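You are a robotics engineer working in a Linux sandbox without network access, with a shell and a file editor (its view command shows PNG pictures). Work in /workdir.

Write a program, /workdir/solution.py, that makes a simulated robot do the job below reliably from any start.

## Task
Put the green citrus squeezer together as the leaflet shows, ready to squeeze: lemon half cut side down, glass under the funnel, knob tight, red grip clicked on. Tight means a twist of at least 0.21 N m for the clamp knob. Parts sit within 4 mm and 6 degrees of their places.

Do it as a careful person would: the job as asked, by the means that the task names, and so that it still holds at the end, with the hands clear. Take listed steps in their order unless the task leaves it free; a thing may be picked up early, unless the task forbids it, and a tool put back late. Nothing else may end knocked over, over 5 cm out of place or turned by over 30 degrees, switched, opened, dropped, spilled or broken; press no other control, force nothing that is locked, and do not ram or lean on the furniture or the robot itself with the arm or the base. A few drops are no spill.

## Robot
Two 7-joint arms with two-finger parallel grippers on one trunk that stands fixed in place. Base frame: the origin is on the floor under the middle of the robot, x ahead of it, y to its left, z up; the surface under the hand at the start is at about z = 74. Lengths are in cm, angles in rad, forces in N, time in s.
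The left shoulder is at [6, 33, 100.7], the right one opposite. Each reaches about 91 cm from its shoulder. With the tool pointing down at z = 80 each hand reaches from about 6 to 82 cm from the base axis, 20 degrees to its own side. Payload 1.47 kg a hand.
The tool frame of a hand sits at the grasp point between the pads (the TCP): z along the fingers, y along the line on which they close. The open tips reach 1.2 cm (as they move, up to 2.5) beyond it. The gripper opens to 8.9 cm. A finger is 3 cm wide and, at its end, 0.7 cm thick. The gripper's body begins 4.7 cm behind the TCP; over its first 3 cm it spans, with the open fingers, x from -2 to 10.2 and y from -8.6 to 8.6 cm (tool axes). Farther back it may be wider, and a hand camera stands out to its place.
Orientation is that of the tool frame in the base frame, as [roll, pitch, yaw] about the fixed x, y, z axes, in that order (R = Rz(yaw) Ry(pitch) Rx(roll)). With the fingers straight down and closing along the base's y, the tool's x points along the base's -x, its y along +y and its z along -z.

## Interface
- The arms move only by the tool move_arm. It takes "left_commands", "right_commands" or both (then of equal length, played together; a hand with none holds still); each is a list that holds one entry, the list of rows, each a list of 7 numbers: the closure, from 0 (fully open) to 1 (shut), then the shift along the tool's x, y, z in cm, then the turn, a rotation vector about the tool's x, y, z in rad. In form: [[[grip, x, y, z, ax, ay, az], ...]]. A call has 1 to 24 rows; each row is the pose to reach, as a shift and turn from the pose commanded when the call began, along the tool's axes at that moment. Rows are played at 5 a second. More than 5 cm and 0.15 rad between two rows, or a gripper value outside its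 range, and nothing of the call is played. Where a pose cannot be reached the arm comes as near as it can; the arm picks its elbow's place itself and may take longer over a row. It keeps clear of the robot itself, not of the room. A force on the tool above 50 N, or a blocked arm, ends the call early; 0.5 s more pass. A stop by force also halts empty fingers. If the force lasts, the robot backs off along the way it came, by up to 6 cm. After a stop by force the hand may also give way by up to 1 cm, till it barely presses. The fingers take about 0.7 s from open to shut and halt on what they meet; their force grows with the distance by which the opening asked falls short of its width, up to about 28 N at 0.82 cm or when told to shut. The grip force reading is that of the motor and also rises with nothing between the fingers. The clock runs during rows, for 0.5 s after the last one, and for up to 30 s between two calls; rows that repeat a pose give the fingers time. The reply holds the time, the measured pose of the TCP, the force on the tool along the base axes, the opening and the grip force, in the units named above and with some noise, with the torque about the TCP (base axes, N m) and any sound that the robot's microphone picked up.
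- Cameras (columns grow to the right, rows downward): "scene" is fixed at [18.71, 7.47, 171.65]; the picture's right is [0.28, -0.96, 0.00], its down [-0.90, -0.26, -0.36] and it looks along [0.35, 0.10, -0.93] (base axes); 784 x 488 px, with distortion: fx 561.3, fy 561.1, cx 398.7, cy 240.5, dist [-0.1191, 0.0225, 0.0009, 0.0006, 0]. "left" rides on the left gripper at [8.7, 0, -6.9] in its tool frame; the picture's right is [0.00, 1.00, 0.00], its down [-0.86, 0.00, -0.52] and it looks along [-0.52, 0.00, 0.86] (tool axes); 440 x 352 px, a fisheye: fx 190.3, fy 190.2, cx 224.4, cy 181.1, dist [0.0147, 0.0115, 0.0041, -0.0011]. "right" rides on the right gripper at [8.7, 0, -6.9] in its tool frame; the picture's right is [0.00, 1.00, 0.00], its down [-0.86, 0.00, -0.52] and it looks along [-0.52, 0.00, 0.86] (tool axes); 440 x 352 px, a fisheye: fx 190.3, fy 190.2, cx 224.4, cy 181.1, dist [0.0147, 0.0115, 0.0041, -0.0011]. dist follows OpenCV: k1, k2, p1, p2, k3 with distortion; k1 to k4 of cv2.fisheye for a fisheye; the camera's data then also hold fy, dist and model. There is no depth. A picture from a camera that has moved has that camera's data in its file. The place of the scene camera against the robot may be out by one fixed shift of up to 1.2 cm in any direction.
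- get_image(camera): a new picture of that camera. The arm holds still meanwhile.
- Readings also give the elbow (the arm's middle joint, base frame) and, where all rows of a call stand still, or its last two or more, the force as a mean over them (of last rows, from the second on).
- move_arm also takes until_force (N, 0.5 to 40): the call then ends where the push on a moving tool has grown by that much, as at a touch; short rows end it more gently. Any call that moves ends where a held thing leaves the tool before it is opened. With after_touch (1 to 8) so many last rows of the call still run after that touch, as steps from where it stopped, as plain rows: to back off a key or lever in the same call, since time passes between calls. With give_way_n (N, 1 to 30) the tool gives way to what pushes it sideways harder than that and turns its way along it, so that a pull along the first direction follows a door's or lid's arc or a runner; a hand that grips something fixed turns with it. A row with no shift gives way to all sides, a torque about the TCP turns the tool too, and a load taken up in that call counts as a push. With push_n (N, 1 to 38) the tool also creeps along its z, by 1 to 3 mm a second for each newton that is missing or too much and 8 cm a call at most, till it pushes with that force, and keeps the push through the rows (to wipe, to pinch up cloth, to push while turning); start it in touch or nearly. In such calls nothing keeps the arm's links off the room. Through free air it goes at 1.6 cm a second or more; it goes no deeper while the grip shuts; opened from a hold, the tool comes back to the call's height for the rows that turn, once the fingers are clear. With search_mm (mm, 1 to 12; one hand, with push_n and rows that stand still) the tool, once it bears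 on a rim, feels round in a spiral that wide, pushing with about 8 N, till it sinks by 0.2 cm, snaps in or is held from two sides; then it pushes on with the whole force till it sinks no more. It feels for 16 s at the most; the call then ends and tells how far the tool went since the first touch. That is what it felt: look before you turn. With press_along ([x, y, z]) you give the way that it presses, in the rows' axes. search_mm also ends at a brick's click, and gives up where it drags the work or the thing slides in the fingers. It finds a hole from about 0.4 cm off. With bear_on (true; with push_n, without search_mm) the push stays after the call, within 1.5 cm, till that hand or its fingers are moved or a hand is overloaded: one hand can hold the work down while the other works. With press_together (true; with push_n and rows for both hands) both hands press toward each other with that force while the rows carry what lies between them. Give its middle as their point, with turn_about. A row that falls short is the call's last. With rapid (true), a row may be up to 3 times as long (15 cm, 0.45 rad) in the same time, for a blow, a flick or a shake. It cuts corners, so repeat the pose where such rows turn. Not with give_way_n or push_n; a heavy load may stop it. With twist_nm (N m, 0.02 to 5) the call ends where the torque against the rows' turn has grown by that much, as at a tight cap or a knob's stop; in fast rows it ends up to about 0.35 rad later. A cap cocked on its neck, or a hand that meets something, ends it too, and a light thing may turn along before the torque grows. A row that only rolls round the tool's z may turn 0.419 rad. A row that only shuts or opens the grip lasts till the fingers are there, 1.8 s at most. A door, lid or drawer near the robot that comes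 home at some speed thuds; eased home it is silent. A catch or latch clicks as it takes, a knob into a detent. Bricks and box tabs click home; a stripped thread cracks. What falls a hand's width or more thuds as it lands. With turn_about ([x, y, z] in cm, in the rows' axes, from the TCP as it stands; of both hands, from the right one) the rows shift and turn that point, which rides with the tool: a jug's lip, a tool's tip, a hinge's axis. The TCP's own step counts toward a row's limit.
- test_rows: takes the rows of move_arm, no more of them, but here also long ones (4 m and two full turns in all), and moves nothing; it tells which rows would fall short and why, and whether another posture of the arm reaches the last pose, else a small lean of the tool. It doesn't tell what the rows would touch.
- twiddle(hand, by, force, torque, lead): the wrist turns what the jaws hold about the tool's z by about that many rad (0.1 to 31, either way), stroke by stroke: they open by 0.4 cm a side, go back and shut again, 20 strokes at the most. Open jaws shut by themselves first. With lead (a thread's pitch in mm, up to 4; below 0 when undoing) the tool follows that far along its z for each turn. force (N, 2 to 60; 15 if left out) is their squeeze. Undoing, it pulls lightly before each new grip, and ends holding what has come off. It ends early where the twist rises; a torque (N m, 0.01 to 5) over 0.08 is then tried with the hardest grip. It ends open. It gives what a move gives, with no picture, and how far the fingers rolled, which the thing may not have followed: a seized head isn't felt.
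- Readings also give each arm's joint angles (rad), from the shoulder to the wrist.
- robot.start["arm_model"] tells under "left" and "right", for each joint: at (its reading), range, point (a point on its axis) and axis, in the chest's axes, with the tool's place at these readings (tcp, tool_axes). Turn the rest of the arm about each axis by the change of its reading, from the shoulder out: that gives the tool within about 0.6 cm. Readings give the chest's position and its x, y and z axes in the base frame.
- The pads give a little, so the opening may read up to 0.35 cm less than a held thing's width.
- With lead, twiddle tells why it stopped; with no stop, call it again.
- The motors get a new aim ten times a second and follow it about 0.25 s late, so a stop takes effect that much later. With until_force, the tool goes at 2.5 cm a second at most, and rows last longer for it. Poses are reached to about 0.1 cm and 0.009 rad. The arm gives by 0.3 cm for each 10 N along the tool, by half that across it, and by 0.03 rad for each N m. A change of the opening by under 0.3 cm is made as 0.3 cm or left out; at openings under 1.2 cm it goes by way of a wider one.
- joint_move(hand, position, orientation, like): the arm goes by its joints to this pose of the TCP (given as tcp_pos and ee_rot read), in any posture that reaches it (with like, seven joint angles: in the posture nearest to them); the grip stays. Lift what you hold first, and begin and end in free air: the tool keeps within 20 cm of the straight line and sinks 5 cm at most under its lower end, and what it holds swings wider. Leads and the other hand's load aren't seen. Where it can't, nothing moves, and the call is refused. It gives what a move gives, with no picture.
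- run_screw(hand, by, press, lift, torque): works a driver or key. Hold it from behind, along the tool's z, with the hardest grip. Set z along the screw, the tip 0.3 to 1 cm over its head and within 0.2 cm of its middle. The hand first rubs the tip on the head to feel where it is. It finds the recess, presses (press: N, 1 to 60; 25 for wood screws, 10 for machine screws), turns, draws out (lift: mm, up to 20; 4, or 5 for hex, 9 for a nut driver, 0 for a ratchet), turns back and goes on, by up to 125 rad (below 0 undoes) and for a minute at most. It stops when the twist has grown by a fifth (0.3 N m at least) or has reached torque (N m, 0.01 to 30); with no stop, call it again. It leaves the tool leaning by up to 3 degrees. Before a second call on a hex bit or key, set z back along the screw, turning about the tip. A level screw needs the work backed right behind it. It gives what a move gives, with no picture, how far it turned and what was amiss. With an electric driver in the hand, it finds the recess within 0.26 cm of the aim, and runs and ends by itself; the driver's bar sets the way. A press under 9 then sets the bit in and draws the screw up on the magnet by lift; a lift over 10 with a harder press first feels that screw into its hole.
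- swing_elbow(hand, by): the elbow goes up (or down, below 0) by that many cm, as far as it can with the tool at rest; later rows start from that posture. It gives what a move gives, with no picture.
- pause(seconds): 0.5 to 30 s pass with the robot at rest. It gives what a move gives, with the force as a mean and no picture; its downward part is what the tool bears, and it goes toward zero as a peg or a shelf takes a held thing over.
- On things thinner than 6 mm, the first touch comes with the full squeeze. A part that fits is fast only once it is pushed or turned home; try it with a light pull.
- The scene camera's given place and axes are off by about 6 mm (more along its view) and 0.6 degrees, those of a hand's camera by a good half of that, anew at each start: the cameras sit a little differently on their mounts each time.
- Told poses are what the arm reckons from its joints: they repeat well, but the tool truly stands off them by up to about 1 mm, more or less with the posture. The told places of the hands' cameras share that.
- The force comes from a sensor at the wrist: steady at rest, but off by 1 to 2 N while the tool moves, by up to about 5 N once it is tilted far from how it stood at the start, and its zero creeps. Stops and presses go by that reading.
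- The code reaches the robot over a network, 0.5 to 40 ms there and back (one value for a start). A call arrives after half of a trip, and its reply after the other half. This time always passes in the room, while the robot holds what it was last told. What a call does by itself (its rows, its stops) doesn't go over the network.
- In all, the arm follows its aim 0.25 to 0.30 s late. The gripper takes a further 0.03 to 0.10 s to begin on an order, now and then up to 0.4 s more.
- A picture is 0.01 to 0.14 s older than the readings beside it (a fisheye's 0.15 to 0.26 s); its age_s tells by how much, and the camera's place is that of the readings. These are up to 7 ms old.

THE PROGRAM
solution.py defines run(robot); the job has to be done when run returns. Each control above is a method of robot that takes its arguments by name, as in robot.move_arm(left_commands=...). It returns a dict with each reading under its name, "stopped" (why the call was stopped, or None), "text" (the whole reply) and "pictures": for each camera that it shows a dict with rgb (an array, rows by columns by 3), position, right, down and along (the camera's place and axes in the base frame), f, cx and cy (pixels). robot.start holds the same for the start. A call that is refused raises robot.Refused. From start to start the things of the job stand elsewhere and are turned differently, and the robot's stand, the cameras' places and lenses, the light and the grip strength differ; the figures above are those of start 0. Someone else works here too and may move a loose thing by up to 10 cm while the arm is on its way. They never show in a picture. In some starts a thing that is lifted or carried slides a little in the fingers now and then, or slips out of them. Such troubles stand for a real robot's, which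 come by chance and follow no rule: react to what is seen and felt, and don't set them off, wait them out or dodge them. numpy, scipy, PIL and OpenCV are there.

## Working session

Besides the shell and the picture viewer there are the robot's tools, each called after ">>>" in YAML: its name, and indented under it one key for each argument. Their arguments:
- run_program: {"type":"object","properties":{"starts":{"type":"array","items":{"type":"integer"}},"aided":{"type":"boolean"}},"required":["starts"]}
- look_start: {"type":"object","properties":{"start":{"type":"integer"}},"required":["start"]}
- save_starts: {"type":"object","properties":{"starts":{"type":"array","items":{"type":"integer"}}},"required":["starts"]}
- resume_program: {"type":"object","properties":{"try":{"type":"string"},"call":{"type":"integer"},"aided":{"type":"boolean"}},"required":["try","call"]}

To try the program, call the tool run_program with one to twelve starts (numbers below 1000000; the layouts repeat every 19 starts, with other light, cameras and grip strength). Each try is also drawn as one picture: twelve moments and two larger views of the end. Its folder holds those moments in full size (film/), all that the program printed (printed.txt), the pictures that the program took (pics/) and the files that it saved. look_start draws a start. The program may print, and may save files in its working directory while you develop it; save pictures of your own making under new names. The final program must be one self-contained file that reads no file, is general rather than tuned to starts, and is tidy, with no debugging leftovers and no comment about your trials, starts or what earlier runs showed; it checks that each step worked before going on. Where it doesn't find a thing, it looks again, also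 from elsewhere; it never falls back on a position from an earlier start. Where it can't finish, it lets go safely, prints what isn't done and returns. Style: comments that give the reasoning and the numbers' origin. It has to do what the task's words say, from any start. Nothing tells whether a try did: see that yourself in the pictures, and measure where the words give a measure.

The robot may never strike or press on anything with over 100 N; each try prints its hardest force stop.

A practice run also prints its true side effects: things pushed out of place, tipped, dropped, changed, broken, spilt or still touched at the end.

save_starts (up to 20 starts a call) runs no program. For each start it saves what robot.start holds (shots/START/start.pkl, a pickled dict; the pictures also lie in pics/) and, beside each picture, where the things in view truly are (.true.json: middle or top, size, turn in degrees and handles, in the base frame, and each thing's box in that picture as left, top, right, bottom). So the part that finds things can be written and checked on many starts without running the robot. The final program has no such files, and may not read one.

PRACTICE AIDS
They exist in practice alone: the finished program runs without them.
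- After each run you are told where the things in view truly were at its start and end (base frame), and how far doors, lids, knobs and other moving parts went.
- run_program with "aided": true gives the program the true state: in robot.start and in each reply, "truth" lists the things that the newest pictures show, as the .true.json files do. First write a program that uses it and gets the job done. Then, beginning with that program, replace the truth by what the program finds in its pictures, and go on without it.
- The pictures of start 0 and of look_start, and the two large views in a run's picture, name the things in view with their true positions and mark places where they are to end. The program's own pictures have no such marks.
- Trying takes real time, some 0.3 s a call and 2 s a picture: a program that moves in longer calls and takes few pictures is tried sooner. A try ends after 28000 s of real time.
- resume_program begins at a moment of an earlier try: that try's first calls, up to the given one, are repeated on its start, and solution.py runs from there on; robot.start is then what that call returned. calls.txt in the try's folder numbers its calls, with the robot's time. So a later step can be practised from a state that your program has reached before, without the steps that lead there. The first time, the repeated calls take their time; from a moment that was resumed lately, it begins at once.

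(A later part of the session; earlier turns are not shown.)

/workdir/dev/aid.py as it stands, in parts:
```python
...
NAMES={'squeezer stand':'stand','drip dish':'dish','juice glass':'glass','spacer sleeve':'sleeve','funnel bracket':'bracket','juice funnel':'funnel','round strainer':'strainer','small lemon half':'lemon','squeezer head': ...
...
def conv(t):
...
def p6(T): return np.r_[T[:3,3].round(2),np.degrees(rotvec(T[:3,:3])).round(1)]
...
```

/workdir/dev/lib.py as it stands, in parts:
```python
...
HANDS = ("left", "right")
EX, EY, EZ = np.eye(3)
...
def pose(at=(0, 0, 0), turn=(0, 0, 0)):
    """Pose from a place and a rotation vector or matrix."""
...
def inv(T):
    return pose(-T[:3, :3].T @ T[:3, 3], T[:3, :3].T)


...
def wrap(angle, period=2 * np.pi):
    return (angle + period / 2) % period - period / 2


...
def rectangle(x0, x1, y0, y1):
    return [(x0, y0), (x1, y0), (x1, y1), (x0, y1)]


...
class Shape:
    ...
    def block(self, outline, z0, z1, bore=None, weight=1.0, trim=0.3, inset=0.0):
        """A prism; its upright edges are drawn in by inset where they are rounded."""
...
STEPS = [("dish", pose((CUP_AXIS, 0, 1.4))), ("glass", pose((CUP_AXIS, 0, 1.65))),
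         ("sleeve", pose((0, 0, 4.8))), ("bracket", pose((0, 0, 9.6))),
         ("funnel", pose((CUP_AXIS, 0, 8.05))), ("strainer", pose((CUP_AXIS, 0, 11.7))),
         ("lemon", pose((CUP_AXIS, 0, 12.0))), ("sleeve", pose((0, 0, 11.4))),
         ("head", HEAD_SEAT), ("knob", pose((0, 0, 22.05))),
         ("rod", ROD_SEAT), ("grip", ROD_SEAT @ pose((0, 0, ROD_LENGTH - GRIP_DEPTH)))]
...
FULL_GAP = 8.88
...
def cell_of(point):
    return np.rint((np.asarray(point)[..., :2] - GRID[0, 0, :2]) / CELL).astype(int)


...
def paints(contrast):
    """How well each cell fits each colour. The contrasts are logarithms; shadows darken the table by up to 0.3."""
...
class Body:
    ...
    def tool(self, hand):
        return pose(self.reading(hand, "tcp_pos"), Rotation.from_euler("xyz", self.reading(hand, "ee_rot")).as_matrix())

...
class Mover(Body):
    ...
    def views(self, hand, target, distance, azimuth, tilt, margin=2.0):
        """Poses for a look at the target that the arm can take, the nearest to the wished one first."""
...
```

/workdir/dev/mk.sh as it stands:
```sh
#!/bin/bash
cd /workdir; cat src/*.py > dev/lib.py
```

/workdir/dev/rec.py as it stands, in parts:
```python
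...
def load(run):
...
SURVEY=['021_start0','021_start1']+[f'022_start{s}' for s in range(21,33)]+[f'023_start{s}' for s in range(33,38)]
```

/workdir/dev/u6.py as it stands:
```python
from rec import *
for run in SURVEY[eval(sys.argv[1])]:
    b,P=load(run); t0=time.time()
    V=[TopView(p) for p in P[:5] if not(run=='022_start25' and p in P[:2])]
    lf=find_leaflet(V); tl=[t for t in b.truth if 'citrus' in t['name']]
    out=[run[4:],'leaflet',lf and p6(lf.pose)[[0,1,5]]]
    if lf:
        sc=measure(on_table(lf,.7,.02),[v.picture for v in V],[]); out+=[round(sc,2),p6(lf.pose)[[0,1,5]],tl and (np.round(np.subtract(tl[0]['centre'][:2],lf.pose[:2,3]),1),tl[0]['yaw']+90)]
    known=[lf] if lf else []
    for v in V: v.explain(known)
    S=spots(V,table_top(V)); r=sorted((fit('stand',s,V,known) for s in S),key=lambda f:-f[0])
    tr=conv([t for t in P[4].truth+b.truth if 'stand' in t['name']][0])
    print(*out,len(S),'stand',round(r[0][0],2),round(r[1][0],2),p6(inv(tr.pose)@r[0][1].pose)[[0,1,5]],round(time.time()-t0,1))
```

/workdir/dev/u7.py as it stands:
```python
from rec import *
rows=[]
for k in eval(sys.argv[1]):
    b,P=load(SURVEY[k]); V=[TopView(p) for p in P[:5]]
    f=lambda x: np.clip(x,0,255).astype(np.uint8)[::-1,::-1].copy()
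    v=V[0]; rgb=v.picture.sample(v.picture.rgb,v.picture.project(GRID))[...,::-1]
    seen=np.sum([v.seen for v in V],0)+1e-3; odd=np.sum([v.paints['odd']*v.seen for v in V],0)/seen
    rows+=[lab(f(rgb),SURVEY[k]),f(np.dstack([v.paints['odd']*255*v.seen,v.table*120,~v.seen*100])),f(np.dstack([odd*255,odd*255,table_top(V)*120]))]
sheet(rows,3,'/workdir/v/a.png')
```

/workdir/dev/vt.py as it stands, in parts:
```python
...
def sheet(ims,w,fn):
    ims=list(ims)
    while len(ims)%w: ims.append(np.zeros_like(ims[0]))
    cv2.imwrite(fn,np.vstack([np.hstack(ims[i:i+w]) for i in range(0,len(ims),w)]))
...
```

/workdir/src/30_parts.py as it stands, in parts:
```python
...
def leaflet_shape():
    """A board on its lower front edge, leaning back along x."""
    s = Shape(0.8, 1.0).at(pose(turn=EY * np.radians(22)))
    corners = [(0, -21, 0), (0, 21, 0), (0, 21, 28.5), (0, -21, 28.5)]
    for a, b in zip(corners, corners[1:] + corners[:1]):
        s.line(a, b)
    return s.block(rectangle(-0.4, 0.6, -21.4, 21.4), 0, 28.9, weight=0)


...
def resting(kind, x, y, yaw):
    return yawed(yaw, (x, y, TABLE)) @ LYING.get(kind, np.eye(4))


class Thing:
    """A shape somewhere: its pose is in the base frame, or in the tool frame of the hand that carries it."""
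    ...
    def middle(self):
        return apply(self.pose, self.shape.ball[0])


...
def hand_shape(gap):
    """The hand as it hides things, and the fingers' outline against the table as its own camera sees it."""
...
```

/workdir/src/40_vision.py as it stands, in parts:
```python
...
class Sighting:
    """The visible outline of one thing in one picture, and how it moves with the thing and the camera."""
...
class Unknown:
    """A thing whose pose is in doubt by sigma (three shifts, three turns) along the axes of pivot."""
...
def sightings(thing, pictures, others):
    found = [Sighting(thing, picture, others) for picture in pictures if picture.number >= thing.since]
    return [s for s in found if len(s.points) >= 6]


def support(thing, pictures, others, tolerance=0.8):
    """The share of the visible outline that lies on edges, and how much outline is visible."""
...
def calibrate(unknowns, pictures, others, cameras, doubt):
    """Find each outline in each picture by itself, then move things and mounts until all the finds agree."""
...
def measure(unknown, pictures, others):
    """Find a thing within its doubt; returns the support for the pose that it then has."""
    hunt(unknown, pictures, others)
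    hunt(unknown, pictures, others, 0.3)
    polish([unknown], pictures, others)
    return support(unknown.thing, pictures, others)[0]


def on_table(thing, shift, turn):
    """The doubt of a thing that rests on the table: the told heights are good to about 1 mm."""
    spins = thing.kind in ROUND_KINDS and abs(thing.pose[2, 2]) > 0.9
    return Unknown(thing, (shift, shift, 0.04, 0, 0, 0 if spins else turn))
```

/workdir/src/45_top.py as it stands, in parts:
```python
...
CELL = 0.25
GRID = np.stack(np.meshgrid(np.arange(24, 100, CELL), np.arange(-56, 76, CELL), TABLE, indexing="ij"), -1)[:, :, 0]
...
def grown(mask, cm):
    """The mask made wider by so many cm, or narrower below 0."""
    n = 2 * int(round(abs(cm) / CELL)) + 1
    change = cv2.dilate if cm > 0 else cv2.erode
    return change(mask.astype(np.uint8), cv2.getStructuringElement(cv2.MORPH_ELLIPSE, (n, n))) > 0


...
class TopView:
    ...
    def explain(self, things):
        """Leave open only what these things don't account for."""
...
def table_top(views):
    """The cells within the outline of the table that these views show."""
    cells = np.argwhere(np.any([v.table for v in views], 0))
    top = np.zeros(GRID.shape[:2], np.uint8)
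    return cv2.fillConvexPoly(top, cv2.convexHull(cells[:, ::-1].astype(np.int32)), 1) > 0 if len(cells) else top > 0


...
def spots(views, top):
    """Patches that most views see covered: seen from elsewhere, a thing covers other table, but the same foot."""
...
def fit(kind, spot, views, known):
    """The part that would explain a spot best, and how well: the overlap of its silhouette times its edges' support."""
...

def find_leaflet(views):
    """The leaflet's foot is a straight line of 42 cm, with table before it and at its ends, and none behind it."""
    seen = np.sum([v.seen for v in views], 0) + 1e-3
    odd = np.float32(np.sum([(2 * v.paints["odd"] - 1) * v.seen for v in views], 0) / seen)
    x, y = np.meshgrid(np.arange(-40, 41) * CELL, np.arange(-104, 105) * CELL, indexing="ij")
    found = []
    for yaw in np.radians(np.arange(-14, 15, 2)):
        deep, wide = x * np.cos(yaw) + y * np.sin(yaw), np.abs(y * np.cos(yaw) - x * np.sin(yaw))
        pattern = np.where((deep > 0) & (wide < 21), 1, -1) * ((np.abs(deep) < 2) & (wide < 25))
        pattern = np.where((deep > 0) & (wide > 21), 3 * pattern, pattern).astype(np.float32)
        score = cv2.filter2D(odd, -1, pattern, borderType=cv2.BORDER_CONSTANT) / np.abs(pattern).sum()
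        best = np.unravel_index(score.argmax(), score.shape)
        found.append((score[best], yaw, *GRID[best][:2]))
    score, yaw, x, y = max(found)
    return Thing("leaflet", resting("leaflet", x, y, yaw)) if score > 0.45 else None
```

View /workdir/v/a.png

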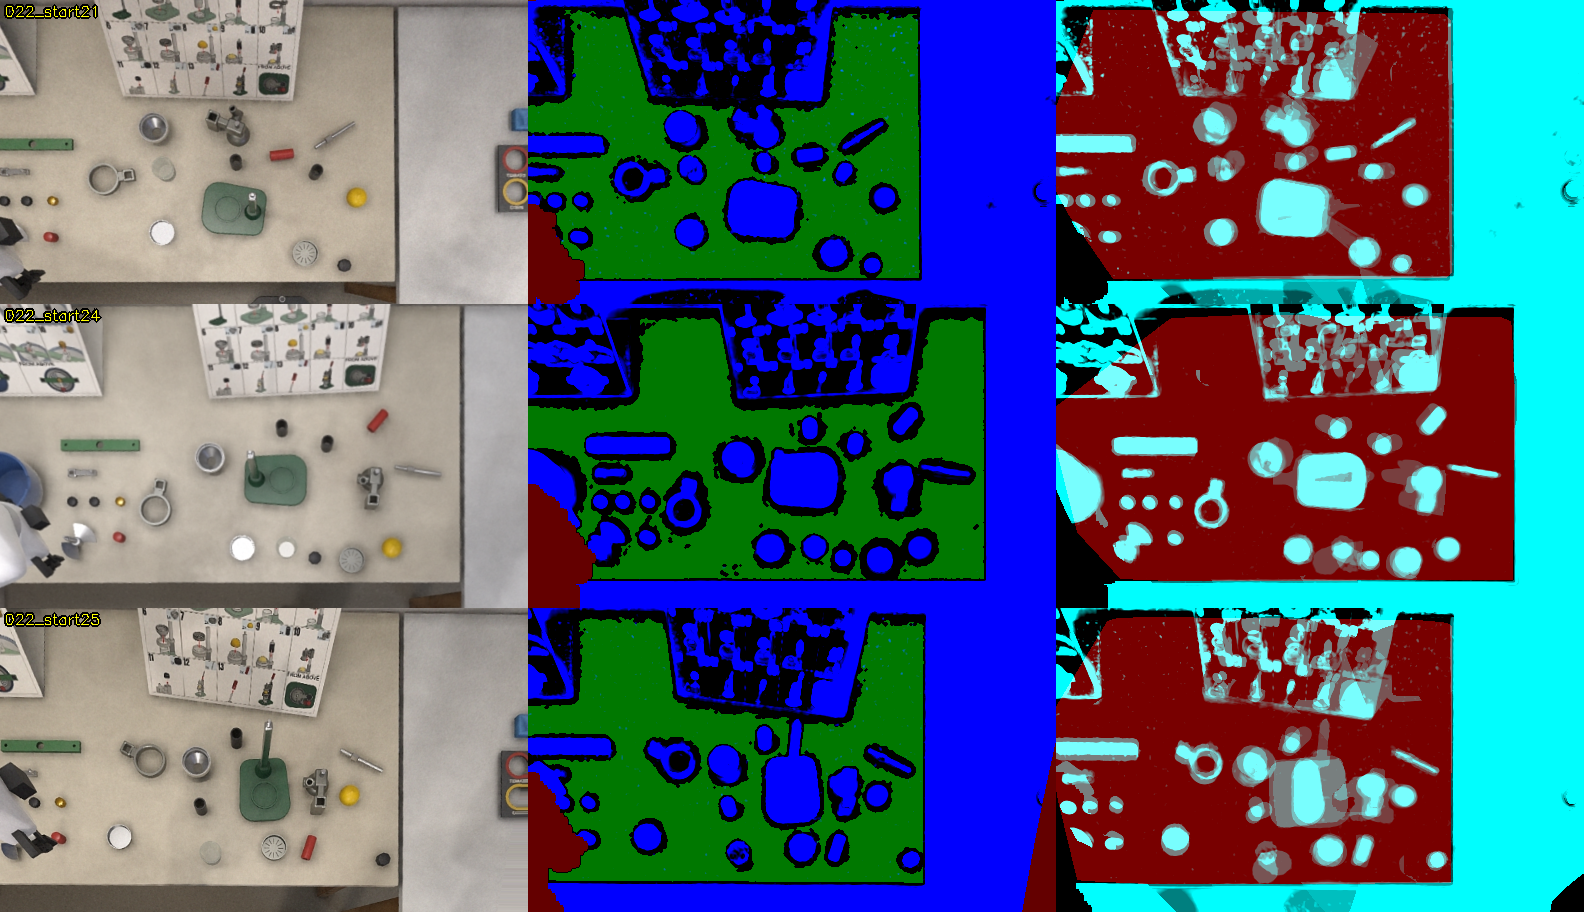

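```bash
cd /workdir; python - <<'E'
p='src/30_parts.py'; s=open(p).read()
s=s.replace('''    return s.block(rectangle(-0.4, 0.6, -21.4, 21.4), 0, 28.9, weight=0)
''','''    s.block(rectangle(0, 0.4, -21, 21), 0, 28.5, weight=0)
    s.skin = s.skin * (1, 1.04, 1.02) - 0.8 * EX  # it is light and less well measured than the parts
    return s
''')
open(p,'w').write(s)
p='src/45_top.py'; s=open(p).read()
a=s.index('def find_leaflet')
s=s[:a]+'''def find_leaflet(views):
    """The leaflet's foot is a straight line of 42 cm, with table before it and at its ends, and none behind it."""
    table = grown(np.any([v.table for v in views], 0), 0.75)
    covered = np.float32(np.any([v.seen for v in views], 0) * np.where(table, -1, 1))
    x, y = np.meshgrid(np.arange(-56, 57) * CELL, np.arange(-112, 113) * CELL, indexing="ij")
    found = []
    for yaw in np.radians(np.arange(-20, 21, 2)):
        deep, wide = x * np.cos(yaw) + y * np.sin(yaw), np.abs(y * np.cos(yaw) - x * np.sin(yaw))
        zones = ((deep > 0) & (deep < 7) & (wide < 21), (deep < 0) & (deep > -3) & (wide < 21),
                 (deep > 0) & (deep < 4) & (wide > 21) & (wide < 26))
        pattern = sum(share * zone / zone.sum() for share, zone in zip((0.5, -0.3, -0.2), zones))
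        score = cv2.filter2D(covered, -1, np.float32(pattern), borderType=cv2.BORDER_CONSTANT)
        best = np.unravel_index(score.argmax(), score.shape)
        found.append((score[best], yaw, *GRID[best][:2]))
    score, yaw, x, y = max(found)
    if score < 0.7:
        return None
    leaflet = Thing("leaflet", resting("leaflet", x, y, yaw))
    measure(on_table(leaflet, 0.5, 0.015), [v.picture for v in views], [])
    return leaflet
'''
open(p,'w').write(s)
E
dev/mk.sh; cd dev; sed -i "s/sc=measure(on_table(lf,.7,.02),\[v.picture for v in V\],\[\]); out+=\[round(sc,2),p6(lf.pose)\[\[0,1,5\]\],/out+=[round(support(lf,P[:5],[],1.5)[0],2),/" u6.py; export OMP_NUM_THREADS=1 OPENBLAS_NUM_THREADS=1; python u6.py 'slice(0,19)'
```

```text
start0 leaflet [75.55 16.72  0.1 ] 0.57 (array([9.7, 0.4]), 0.0) 22 stand 0.46 0.03 [ 0.16  0.19 -0.5 ] 2.5
start1 leaflet [86.31  9.92  1.2 ] 0.65 (array([8.5, 0.2]), 2.0) 28 stand 0.37 0.05 [-0.33 -0.2  -0.8 ] 2.3
start21 leaflet [75.95 23.65 -1.4 ] 0.59 (array([ 9.3, -1.5]), -1.0) 25 stand 0.38 0.03 [0.93 0.61 0.1 ] 2.2
start22 leaflet [87.15  3.64 -0.9 ] 0.54 (array([10.2, -0.1]), 0.0) 23 stand 0.41 0.05 [ 0.5  -0.23 -0.5 ] 2.7
start23 leaflet [81.35 10.94 -1.7 ] 0.52 (array([9.6, 0.4]), -1.0) 23 stand 0.44 0.03 [ 0.13 -0.01 -0.1 ] 2.5
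start24 leaflet [76.95  2.65 -0.1 ] 0.53 (array([9.3, 0.2]), 3.0) 23 stand 0.35 0.15 [ 0.15  0.19 -0.2 ] 3.0
start25 leaflet [73.31 16.74 -8.4 ] 0.42 (array([11.1, -0. ]), -7.0) 12 stand 0.58 0.0 [ 0.19 -0.12 -1.6 ] 0.9
start26 leaflet [77.24 13.58  1.4 ] 0.57 (array([ 8.8, -0.2]), 2.0) 21 stand 0.37 0.04 [ 0.39 -0.51  1.7 ] 2.4
start27 leaflet [ 78.69 -10.87   9.8 ] 0.57 (array([9.7, 1.2]), 9.0) 24 stand 0.38 0.17 [-0.22 -0.45  1.4 ] 2.8
start28 leaflet [78.74 -8.75 -1.9 ] 0.54 (array([8.3, 0.6]), -2.0) 26 stand 0.25 0.21 [-0.06 -0.54 -4.7 ] 2.6
start29 leaflet [75.86 -5.65 -0.7 ] 0.59 (array([9.4, 0.8]), 0.0) 27 stand 0.39 0.17 [ 0.03  0.56 -1.3 ] 2.9
start30 leaflet [74.86 -3.72 -6.  ] 0.6 (array([ 9.3, -1.2]), -6.0) 24 stand 0.35 0.03 [-0.45 -0.11 -1.4 ] 2.4
start31 leaflet [81.33  0.58 -0.1 ] 0.62 (array([9.2, 0.1]), 1.0) 25 stand 0.39 0.22 [-0.07  0.41 -0.3 ] 2.8
start32 leaflet [74.66 13.62  0.5 ] 0.62 (array([9.2, 0.6]), 1.0) 23 stand 0.51 0.03 [ 0.1  -0.06  0.7 ] 2.5
start33 leaflet None 29 stand 0.21 0.03 [-2.81 -0.24  3.4 ] 2.2
start34 leaflet [80.36 -7.12  7.9 ] 0.62 (array([9.4, 0.5]), 7.0) 23 stand 0.55 0.19 [ 0.1  -0.09  1.  ] 2.6
start35 leaflet [81.33 19.43  0.3 ] 0.51 (array([ 9.6, -0.2]), 0.0) 25 stand 0.39 0.03 [-0.11  0.23 -2.  ] 2.2
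start36 leaflet [77.37  3.15  3.7 ] 0.74 (array([8.7, 1. ]), 4.0) 24 stand 0.48 0.18 [-0.47  0.38 -0.5 ] 2.7
start37 leaflet [86.46  3.76 -0.6 ] 0.41 (array([10.7,  0.3]), -1.0) 26 stand 0.36 0.04 [-0.16 -0.33 -1.5 ] 2.2
```

```bash
cd /workdir/dev; python u7.py 14,9
```

```text
(no output)
```

View /workdir/v/a.png

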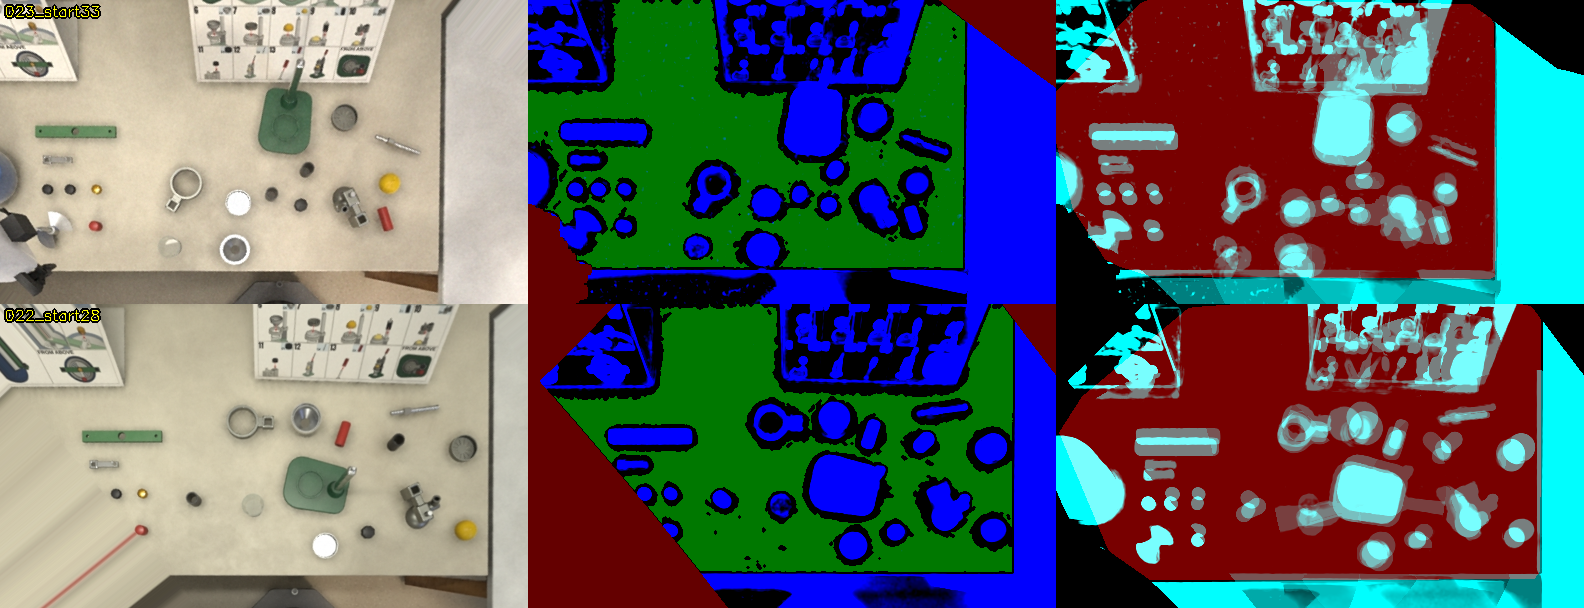

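```bash
cd /workdir; python - <<'E'
p='src/40_vision.py'; s=open(p).read()
s=s.replace('''    found = [Sighting(thing, picture, others) for picture in pictures if picture.number >= thing.since]
''','''    found = [Sighting(thing, picture, others) for picture in pictures
             if picture.number >= thing.since and (thing.kind != "hand" or picture.camera.name == thing.carrier)]
''')
s+='''

def open_fingers(hand):
    """The open fingers as a landmark: they tie a camera's mount to its tool."""
    fingers = Thing("hand", np.eye(4), hand, hand_shape(round(FULL_GAP, 1)))
    return Unknown(fingers, (0.04, 0.02, 0.04, 0, 0, 0), np.eye(4))
'''
open(p,'w').write(s)
p='src/45_top.py'; s=open(p).read()
s=s.replace("if score < 0.7:","if score < 0.55:")
s+='''

def find_stand(views):
    """The stand as the newest view that shows it well has it. One view alone needs no calibration."""
    for view in views[::-1]:
        found = [fit("stand", spot, [view], []) for spot in spots([view], table_top(views))]
        score, stand = max(found + [(0.0, None)], key=lambda f: f[0])
        if score > 0.5:
            stand.since = view.picture.number
            return stand
    return None
'''
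open(p,'w').write(s)
E
dev/mk.sh; cd dev; cat > u8.py <<'E'
from rec import *
out={}
for run in SURVEY[eval(sys.argv[1])]:
    b,P=load(run); t0=time.time()
    V=[TopView(p) for p in P[1:5]]
    st=find_stand(V); lf=find_leaflet(V); tr=conv([t for t in P[4].truth+b.truth if 'stand' in t['name']][0])
    if st is None: print(run,'no stand'); continue
    o=[run[4:],lf is not None,st.since-P[0].number,p6(inv(tr.pose)@st.pose)[[0,1,5]]]
    S=[p for p in P if p.tag=='stand']; cams=[b.cameras[h] for h in HANDS]
    U=[on_table(st,1,.05)]+[open_fingers(h) for h in HANDS]
    calibrate(U,S,[st],cams,.6)
    print(*o,p6(inv(tr.pose)@st.pose)[[0,1,2,5]],*[p6(c.fix) for c in cams],np.array([support(st,[p],[st])[0] for p in S]).round(2),round(time.time()-t0,1))
    out[run]=([c.fix for c in cams],st.pose,lf and lf.pose)
pickle.dump(out,open('cal1.pkl','wb'))
E
python u8.py 'slice(0,19)'
```

```text
start0 True 4 [ 0.14  0.21 -0.8 ] [ 0.01  0.09  0.19 -0.8 ] [ 0.02 -0.04 -0.7   0.1   0.1   0.1 ] [-0.19 -0.09  0.34 -0.4   0.1  -0.1 ] [0.68 0.71 0.69 0.7  0.57 0.69 0.72 0.64] 2.0
start1 True 4 [-0.27 -0.47 -0.  ] [-0.11  0.05  0.23 -0.7 ] [-0.12 -0.19 -0.07 -0.3  -0.6  -0.  ] [ 0.01 -0.32 -0.   -0.2   0.3   0.2 ] [0.6  0.68 0.63 0.63 0.54 0.65 0.67 0.61] 1.9
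start21 True 4 [-0.04  0.05 -0.8 ] [ 0.    0.06  0.19 -0.6 ] [-0.15  0.26  0.19 -0.6   0.    0.2 ] [-0.12  0.1  -0.29 -0.2   0.2  -0.2 ] [0.61 0.63 0.6  0.7  0.62 0.67 0.64 0.62] 1.9
start22 True 4 [-0.47  0.31 -1.4 ] [-0.04  0.02  0.16 -0.3 ] [ 0.09  0.28 -0.28 -0.3   0.4   0.2 ] [ 0.32  0.06  0.43 -0.4  -0.1  -0.  ] [0.64 0.67 0.66 0.66 0.58 0.63 0.6  0.66] 2.0
start23 True 4 [ 0.28  0.26 -0.9 ] [-0.06 -0.06  0.22 -0.5 ] [-0.13  0.12 -0.55  0.    0.3  -0.3 ] [-0.3   0.07 -0.65 -0.4   0.1  -0.1 ] [0.68 0.73 0.62 0.72 0.64 0.69 0.64 0.67] 2.1
start24 True 4 [0.23 0.29 0.2 ] [-0.03  0.02  0.15 -1.  ] [-0.17  0.29  0.32 -0.5   0.   -0.2 ] [ 0.09  0.22  0.72  0.1   0.   -0.3 ] [0.47 0.53 0.63 0.6  0.69 0.55 0.59 0.6 ] 2.0
start25 True 4 [ 0.02 -0.07 -0.2 ] [ 0.02  0.06  0.21 -0.2 ] [ 0.05  0.35 -0.31 -0.3   0.2  -0.2 ] [-0.1  -0.2  -0.97 -0.1   0.3   0.  ] [0.65 0.71 0.68 0.71 0.54 0.72 0.67 0.65] 2.1
start26 True 4 [ 0.5  -0.06 -0.4 ] [-0.07  0.    0.12 -0.2 ] [0.01 0.11 0.15 0.3  0.2  0.  ] [ 0.06 -0.12 -0.19 -0.2   0.6  -0.1 ] [0.66 0.66 0.65 0.62 0.66 0.65 0.64 0.67] 2.1
start27 True 4 [-0.21 -0.29  0.9 ] [ 0.02  0.03  0.27 -0.4 ] [ 0.25  0.16  0.04 -0.2   0.3  -0.  ] [-0.03 -0.1   0.27 -0.1   0.4   0.4 ] [0.67 0.67 0.72 0.66 0.69 0.64 0.72 0.7 ] 2.3
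start28 True 3 [-0.08 -0.29 -0.6 ] [-0.01  0.02  0.22 -0.6 ] [ 0.01 -0.07  0.16 -0.6   0.2   0.2 ] [ 0.35 -0.22  0.59 -0.5   0.4  -0.  ] [0.6  0.63 0.64 0.64 0.63 0.63 0.64 0.64] 2.3
start29 True 4 [-0.08  0.38 -0.5 ] [-0.05  0.04  0.24 -0.2 ] [ 0.12 -0.08 -0.14  0.1   0.1  -0.4 ] [-0.13  0.12 -0.4  -0.4   0.4  -0.1 ] [0.64 0.69 0.73 0.69 0.63 0.66 0.71 0.68] 2.1
start30 True 4 [-0.4   0.44 -0.8 ] [ 0.01  0.09  0.22 -0.8 ] [ 0.18  0.13 -0.07 -0.2  -0.1  -0.1 ] [ 0.18  0.25  0.17 -0.3   0.5   0.2 ] [0.58 0.72 0.7  0.66 0.65 0.68 0.68 0.65] 1.9
start31 True 3 [ 0.47 -0.14  0.6 ] [-0.08 -0.03  0.28 -0.3 ] [ 0.01 -0.4   0.12 -0.3   0.    0.3 ] [-0.53  0.02  0.05 -0.5   0.2   0.3 ] [0.63 0.69 0.71 0.68 0.6  0.66 0.73 0.7 ] 2.1
start32 True 4 [ 0.14 -0.03 -0.4 ] [-0.01  0.03  0.09  0.4 ] [-0.24 -0.07  0.01 -0.2   0.2   0.  ] [ 0.08 -0.11 -0.68 -0.4   0.1   0.1 ] [0.53 0.61 0.61 0.6  0.67 0.63 0.6  0.66] 1.9
start33 True 2 [-0.12  0.13  0.  ] [ 0.07  0.09  0.15 -0.2 ] [-0.39 -0.5   0.5  -0.3   0.6   0.2 ] [-0.35  0.49  0.38 -0.4   0.1  -0.1 ] [0.64 0.7  0.63 0.65 0.54 0.35 0.62 0.68] 2.1
start34 True 4 [ 0.1  -0.21  0.5 ] [ 0.07 -0.    0.2   0.2 ] [ 0.15  0.15  0.03 -0.1   0.1   0.2 ] [ 0.09 -0.09 -0.21 -0.1   0.1  -0.2 ] [0.6  0.65 0.66 0.7  0.65 0.63 0.66 0.63] 1.9
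start35 True 4 [-0.21  0.17  0.3 ] [ 0.05 -0.06  0.2   0.  ] [ 0.01  0.24 -0.43 -0.    0.2   0.2 ] [-0.03  0.13  0.21 -0.2   0.4   0.1 ] [0.67 0.67 0.59 0.64 0.53 0.69 0.74 0.7 ] 1.7
start36 True 2 [-0.34  0.1   0.7 ] [-0.08 -0.04  0.27  0.1 ] [-0.15  0.    0.2   0.1  -0.2   0.3 ] [ 0.26 -0.17  0.11 -0.5   0.4   0.2 ] [0.65 0.64 0.73 0.64 0.68 0.65 0.75 0.71] 2.9
start37 True 4 [0.07 0.58 0.  ] [-0.02 -0.08  0.12 -0.1 ] [ 0.09  0.29  0.64 -0.1   0.3   0.3 ] [-0.22  0.43 -0.32 -0.3   0.3   0.4 ] [0.6  0.67 0.68 0.65 0.48 0.66 0.68 0.7 ] 2.0
```

```bash
cd /workdir; cat >> src/45_top.py <<'E'


def identify(kinds, patches, views, known):
    """Share the spots out among the wanted kinds so that the fits are best in sum; returns (score, thing) pairs."""
    fits = {kind: [fit(kind, spot, views, known) for spot in patches] for kind in set(kinds)}
    table = np.array([[score for score, _ in fits[kind]] for kind in kinds]).reshape(len(kinds), len(patches))
    identify.table = table
    return [fits[kinds[i]][j] for i, j in zip(*linear_sum_assignment(-table ** 2)) if table[i, j] > 0]
E
dev/mk.sh; cd dev; cat > u9.py <<'E'
from rec import *
cal=pickle.load(open('cal1.pkl','rb')); out={}
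KINDS=[k for k,_ in STEPS]
for run in SURVEY[eval(sys.argv[1])]:
    b,P=load(run); t0=time.time()
    fx,sp,lp=cal[run]
    for h,f in zip(HANDS,fx): b.cameras[h].fix=f
    st=Thing('stand',sp); lf=Thing('leaflet',lp); known=[st,lf]
    Q=P[2 if run=='022_start25' else 1:]
    V=[TopView(p).explain(known) for p in Q]; t1=time.time()
    S=spots(V,table_top(V)); F=identify(KINDS,S,V,known); T=identify.table
    tr=[conv(t) for t in b.truth if t['name'] in NAMES]; o=[]
    for (sc,th) in F:
        i=KINDS.index(th.kind); t=min((t for t in tr if t.kind==th.kind),key=lambda t:np.linalg.norm(t.middle-th.middle)); e=np.linalg.norm(t.middle-th.middle)
        j=np.argmin([np.linalg.norm(s.middle[:2]-th.middle[:2]) for s in S])
        rival=max([T[k,j] for k in range(12) if KINDS[k]!=th.kind]); else_=np.sort(T[i])[-3 if th.kind=='sleeve' else -2]
        bad=e>.5 or (th.kind in('head','bracket','rod') and abs(wrap(np.arctan2(*(inv(t.pose)@th.pose)[[1,0],0]))) >.2) or (th.kind=='rod' and t.pose[:3,2]@th.pose[:3,2]<.9)
        o.append(f"{th.kind[:3]} {sc*100:.0f}/{rival*100:.0f}/{else_*100:.0f}"+(f' BAD{e:.1f}' if bad else ''))
    print(run[9:],len(S),len(F),*o,round(t1-t0),round(time.time()-t1))
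    out[run]=[(th.kind,th.pose) for _,th in F]
pickle.dump(out,open(f'id_{sys.argv[2]}.pkl','wb'))
E
export OMP_NUM_THREADS=1 OPENBLAS_NUM_THREADS=1; (python u9.py 'slice(0,10)' a > a.txt & python u9.py 'slice(10,19)' b > b.txt; wait); cat a.txt b.txt
```

```text
0 20 12 dis 48/47/38 gla 39/13/6 sle 66/18/17 bra 51/12/12 fun 41/17/15 str 54/38/47 lem 69/0/0 sle 63/17/17 hea 49/21/13 kno 43/13/18 rod 23/4/19 BAD0.9 gri 63/0/21 4 29
1 22 12 dis 52/38/39 gla 31/11/6 sle 49/17/17 bra 44/12/11 fun 45/18/16 str 45/39/38 lem 60/0/0 sle 56/20/17 hea 48/18/11 kno 35/17/20 rod 32/4/17 gri 56/0/12 4 31
21 21 12 dis 46/43/36 gla 33/12/14 sle 58/19/21 bra 48/13/18 fun 40/19/15 str 50/36/43 lem 67/0/0 sle 54/17/21 hea 48/23/11 kno 43/20/19 rod 30/4/18 gri 64/0/26 3 25
22 22 12 dis 54/41/47 gla 37/12/0 sle 64/20/18 bra 37/16/11 fun 45/24/16 str 55/47/41 lem 68/0/0 sle 64/20/18 hea 46/20/11 kno 45/18/20 rod 28/7/18 gri 63/0/12 4 35
23 22 12 dis 52/49/37 gla 35/12/4 sle 68/18/22 bra 55/13/13 fun 43/24/16 str 50/37/49 lem 67/0/0 sle 62/18/22 hea 50/23/12 kno 52/22/18 rod 33/4/19 gri 56/0/29 4 27
24 24 12 dis 45/46/34 gla 35/12/5 sle 54/16/18 bra 44/14/11 fun 49/19/15 str 46/34/46 lem 72/0/0 sle 54/17/18 hea 47/16/10 kno 44/18/17 rod 32/21/27 BAD92.6 gri 51/0/14 4 32
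25 17 12 dis 47/43/34 gla 36/12/7 sle 65/20/18 bra 45/10/20 fun 39/19/16 str 48/34/43 lem 71/0/6 sle 55/22/18 hea 47/18/12 kno 45/16/22 rod 34/5/21 gri 65/0/30 4 26
26 21 12 dis 49/19/37 gla 42/16/11 sle 67/19/18 bra 44/15/12 fun 41/20/14 str 55/37/20 lem 71/0/0 sle 71/24/18 hea 33/17/16 kno 47/17/24 rod 32/4/24 gri 58/0/15 4 35
27 22 12 dis 53/45/35 gla 38/9/5 sle 56/20/17 bra 39/13/9 fun 45/19/15 str 48/35/45 lem 61/0/0 sle 66/19/17 hea 48/16/12 kno 47/17/20 rod 21/5/19 gri 65/0/11 4 36
28 23 12 dis 50/46/38 gla 46/11/5 sle 62/15/16 bra 41/15/14 fun 37/21/19 str 52/38/46 lem 66/0/0 sle 64/18/16 hea 45/16/12 kno 37/16/18 rod 35/31/28 BAD84.1 gri 58/0/12 4 30
29 21 12 dis 51/50/42 gla 38/12/17 sle 62/19/22 bra 44/14/13 fun 48/16/23 str 52/42/50 lem 73/0/0 sle 60/19/22 hea 46/17/13 kno 47/22/19 rod 33/17/23 BAD87.3 gri 62/0/13 4 29
30 23 12 dis 44/44/37 gla 42/11/15 sle 59/19/15 bra 47/16/15 fun 47/22/21 str 49/37/44 lem 61/0/0 sle 73/22/15 hea 45/14/17 kno 37/15/22 rod 28/16/20 BAD87.5 gri 60/6/19 4 31
31 21 12 dis 50/45/32 gla 35/14/0 sle 67/21/14 bra 43/14/11 fun 44/16/17 str 52/32/45 lem 64/0/0 sle 68/17/14 hea 50/18/9 kno 44/14/21 rod 24/4/20 BAD0.5 gri 67/0/14 4 34
32 20 12 dis 51/45/37 gla 43/19/10 sle 63/19/19 bra 47/15/12 fun 43/20/23 str 51/37/45 lem 61/0/0 sle 55/17/19 hea 19/23/17 BAD94.8 kno 45/19/19 rod 26/5/17 BAD0.2 gri 61/0/32 4 28
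33 22 12 dis 43/36/43 gla 35/10/7 sle 64/20/17 bra 36/12/14 fun 39/21/18 str 56/45/36 lem 73/0/0 sle 56/19/17 hea 52/16/13 kno 45/17/20 rod 30/13/21 BAD85.5 gri 69/0/23 3 27
34 20 12 dis 47/47/37 gla 41/11/11 sle 65/17/15 bra 52/13/14 fun 37/22/18 str 51/37/47 lem 66/0/0 sle 63/19/15 hea 53/17/13 kno 45/14/19 rod 27/6/18 BAD0.4 gri 69/0/18 3 29
35 20 12 dis 49/48/35 gla 41/15/7 sle 73/17/68 bra 50/14/12 fun 38/20/15 str 51/35/48 lem 67/0/0 sle 71/17/68 hea 16/16/13 BAD0.9 kno 43/21/21 rod 24/4/16 BAD0.8 gri 67/0/14 4 28
36 22 12 dis 54/51/41 gla 39/14/0 sle 62/16/22 bra 48/14/13 fun 47/19/18 str 50/41/50 lem 64/0/5 sle 61/18/22 hea 45/18/10 kno 46/22/18 rod 34/4/34 gri 66/0/20 5 35
37 23 12 dis 41/42/38 gla 34/13/7 sle 64/17/20 bra 46/9/11 fun 37/21/18 str 49/38/42 lem 72/0/0 sle 54/19/20 hea 49/18/13 kno 42/20/19 rod 37/6/13 gri 69/0/12 4 34
```

```bash
cd /workdir/dev; cat > u10.py <<'E'
from rec import *
cal=pickle.load(open('cal1.pkl','rb')); rows=[]
for k in eval(sys.argv[1]):
    run=SURVEY[k]; b,P=load(run); fx,sp,lp=cal[run]
    for h,f in zip(HANDS,fx): b.cameras[h].fix=f
    known=[Thing('stand',sp),Thing('leaflet',lp)]
    V=[TopView(p).explain(known) for p in P[1:]]
    W=[np.minimum(v.sharpness,9)**2*v.open for v in V]; odd=sum(w*v.paints['odd'] for w,v in zip(W,V))/(np.sum(W,0)+1e-3)
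    S=spots(V,table_top(V)); m=np.zeros(odd.shape)
    for s in S: c=cell_of(s.points); m[c[:,0],c[:,1]]=1
    im=np.dstack([odd*255,odd*255,(m>0)*200]).astype(np.uint8)[::-1,::-1].copy()
    rows.append(lab(cv2.resize(im,None,fx=1.5,fy=1.5),run))
sheet(rows,2,'/workdir/v/a.png')
E
python u10.py 5,9,13,16
```

```text
(no output)
```

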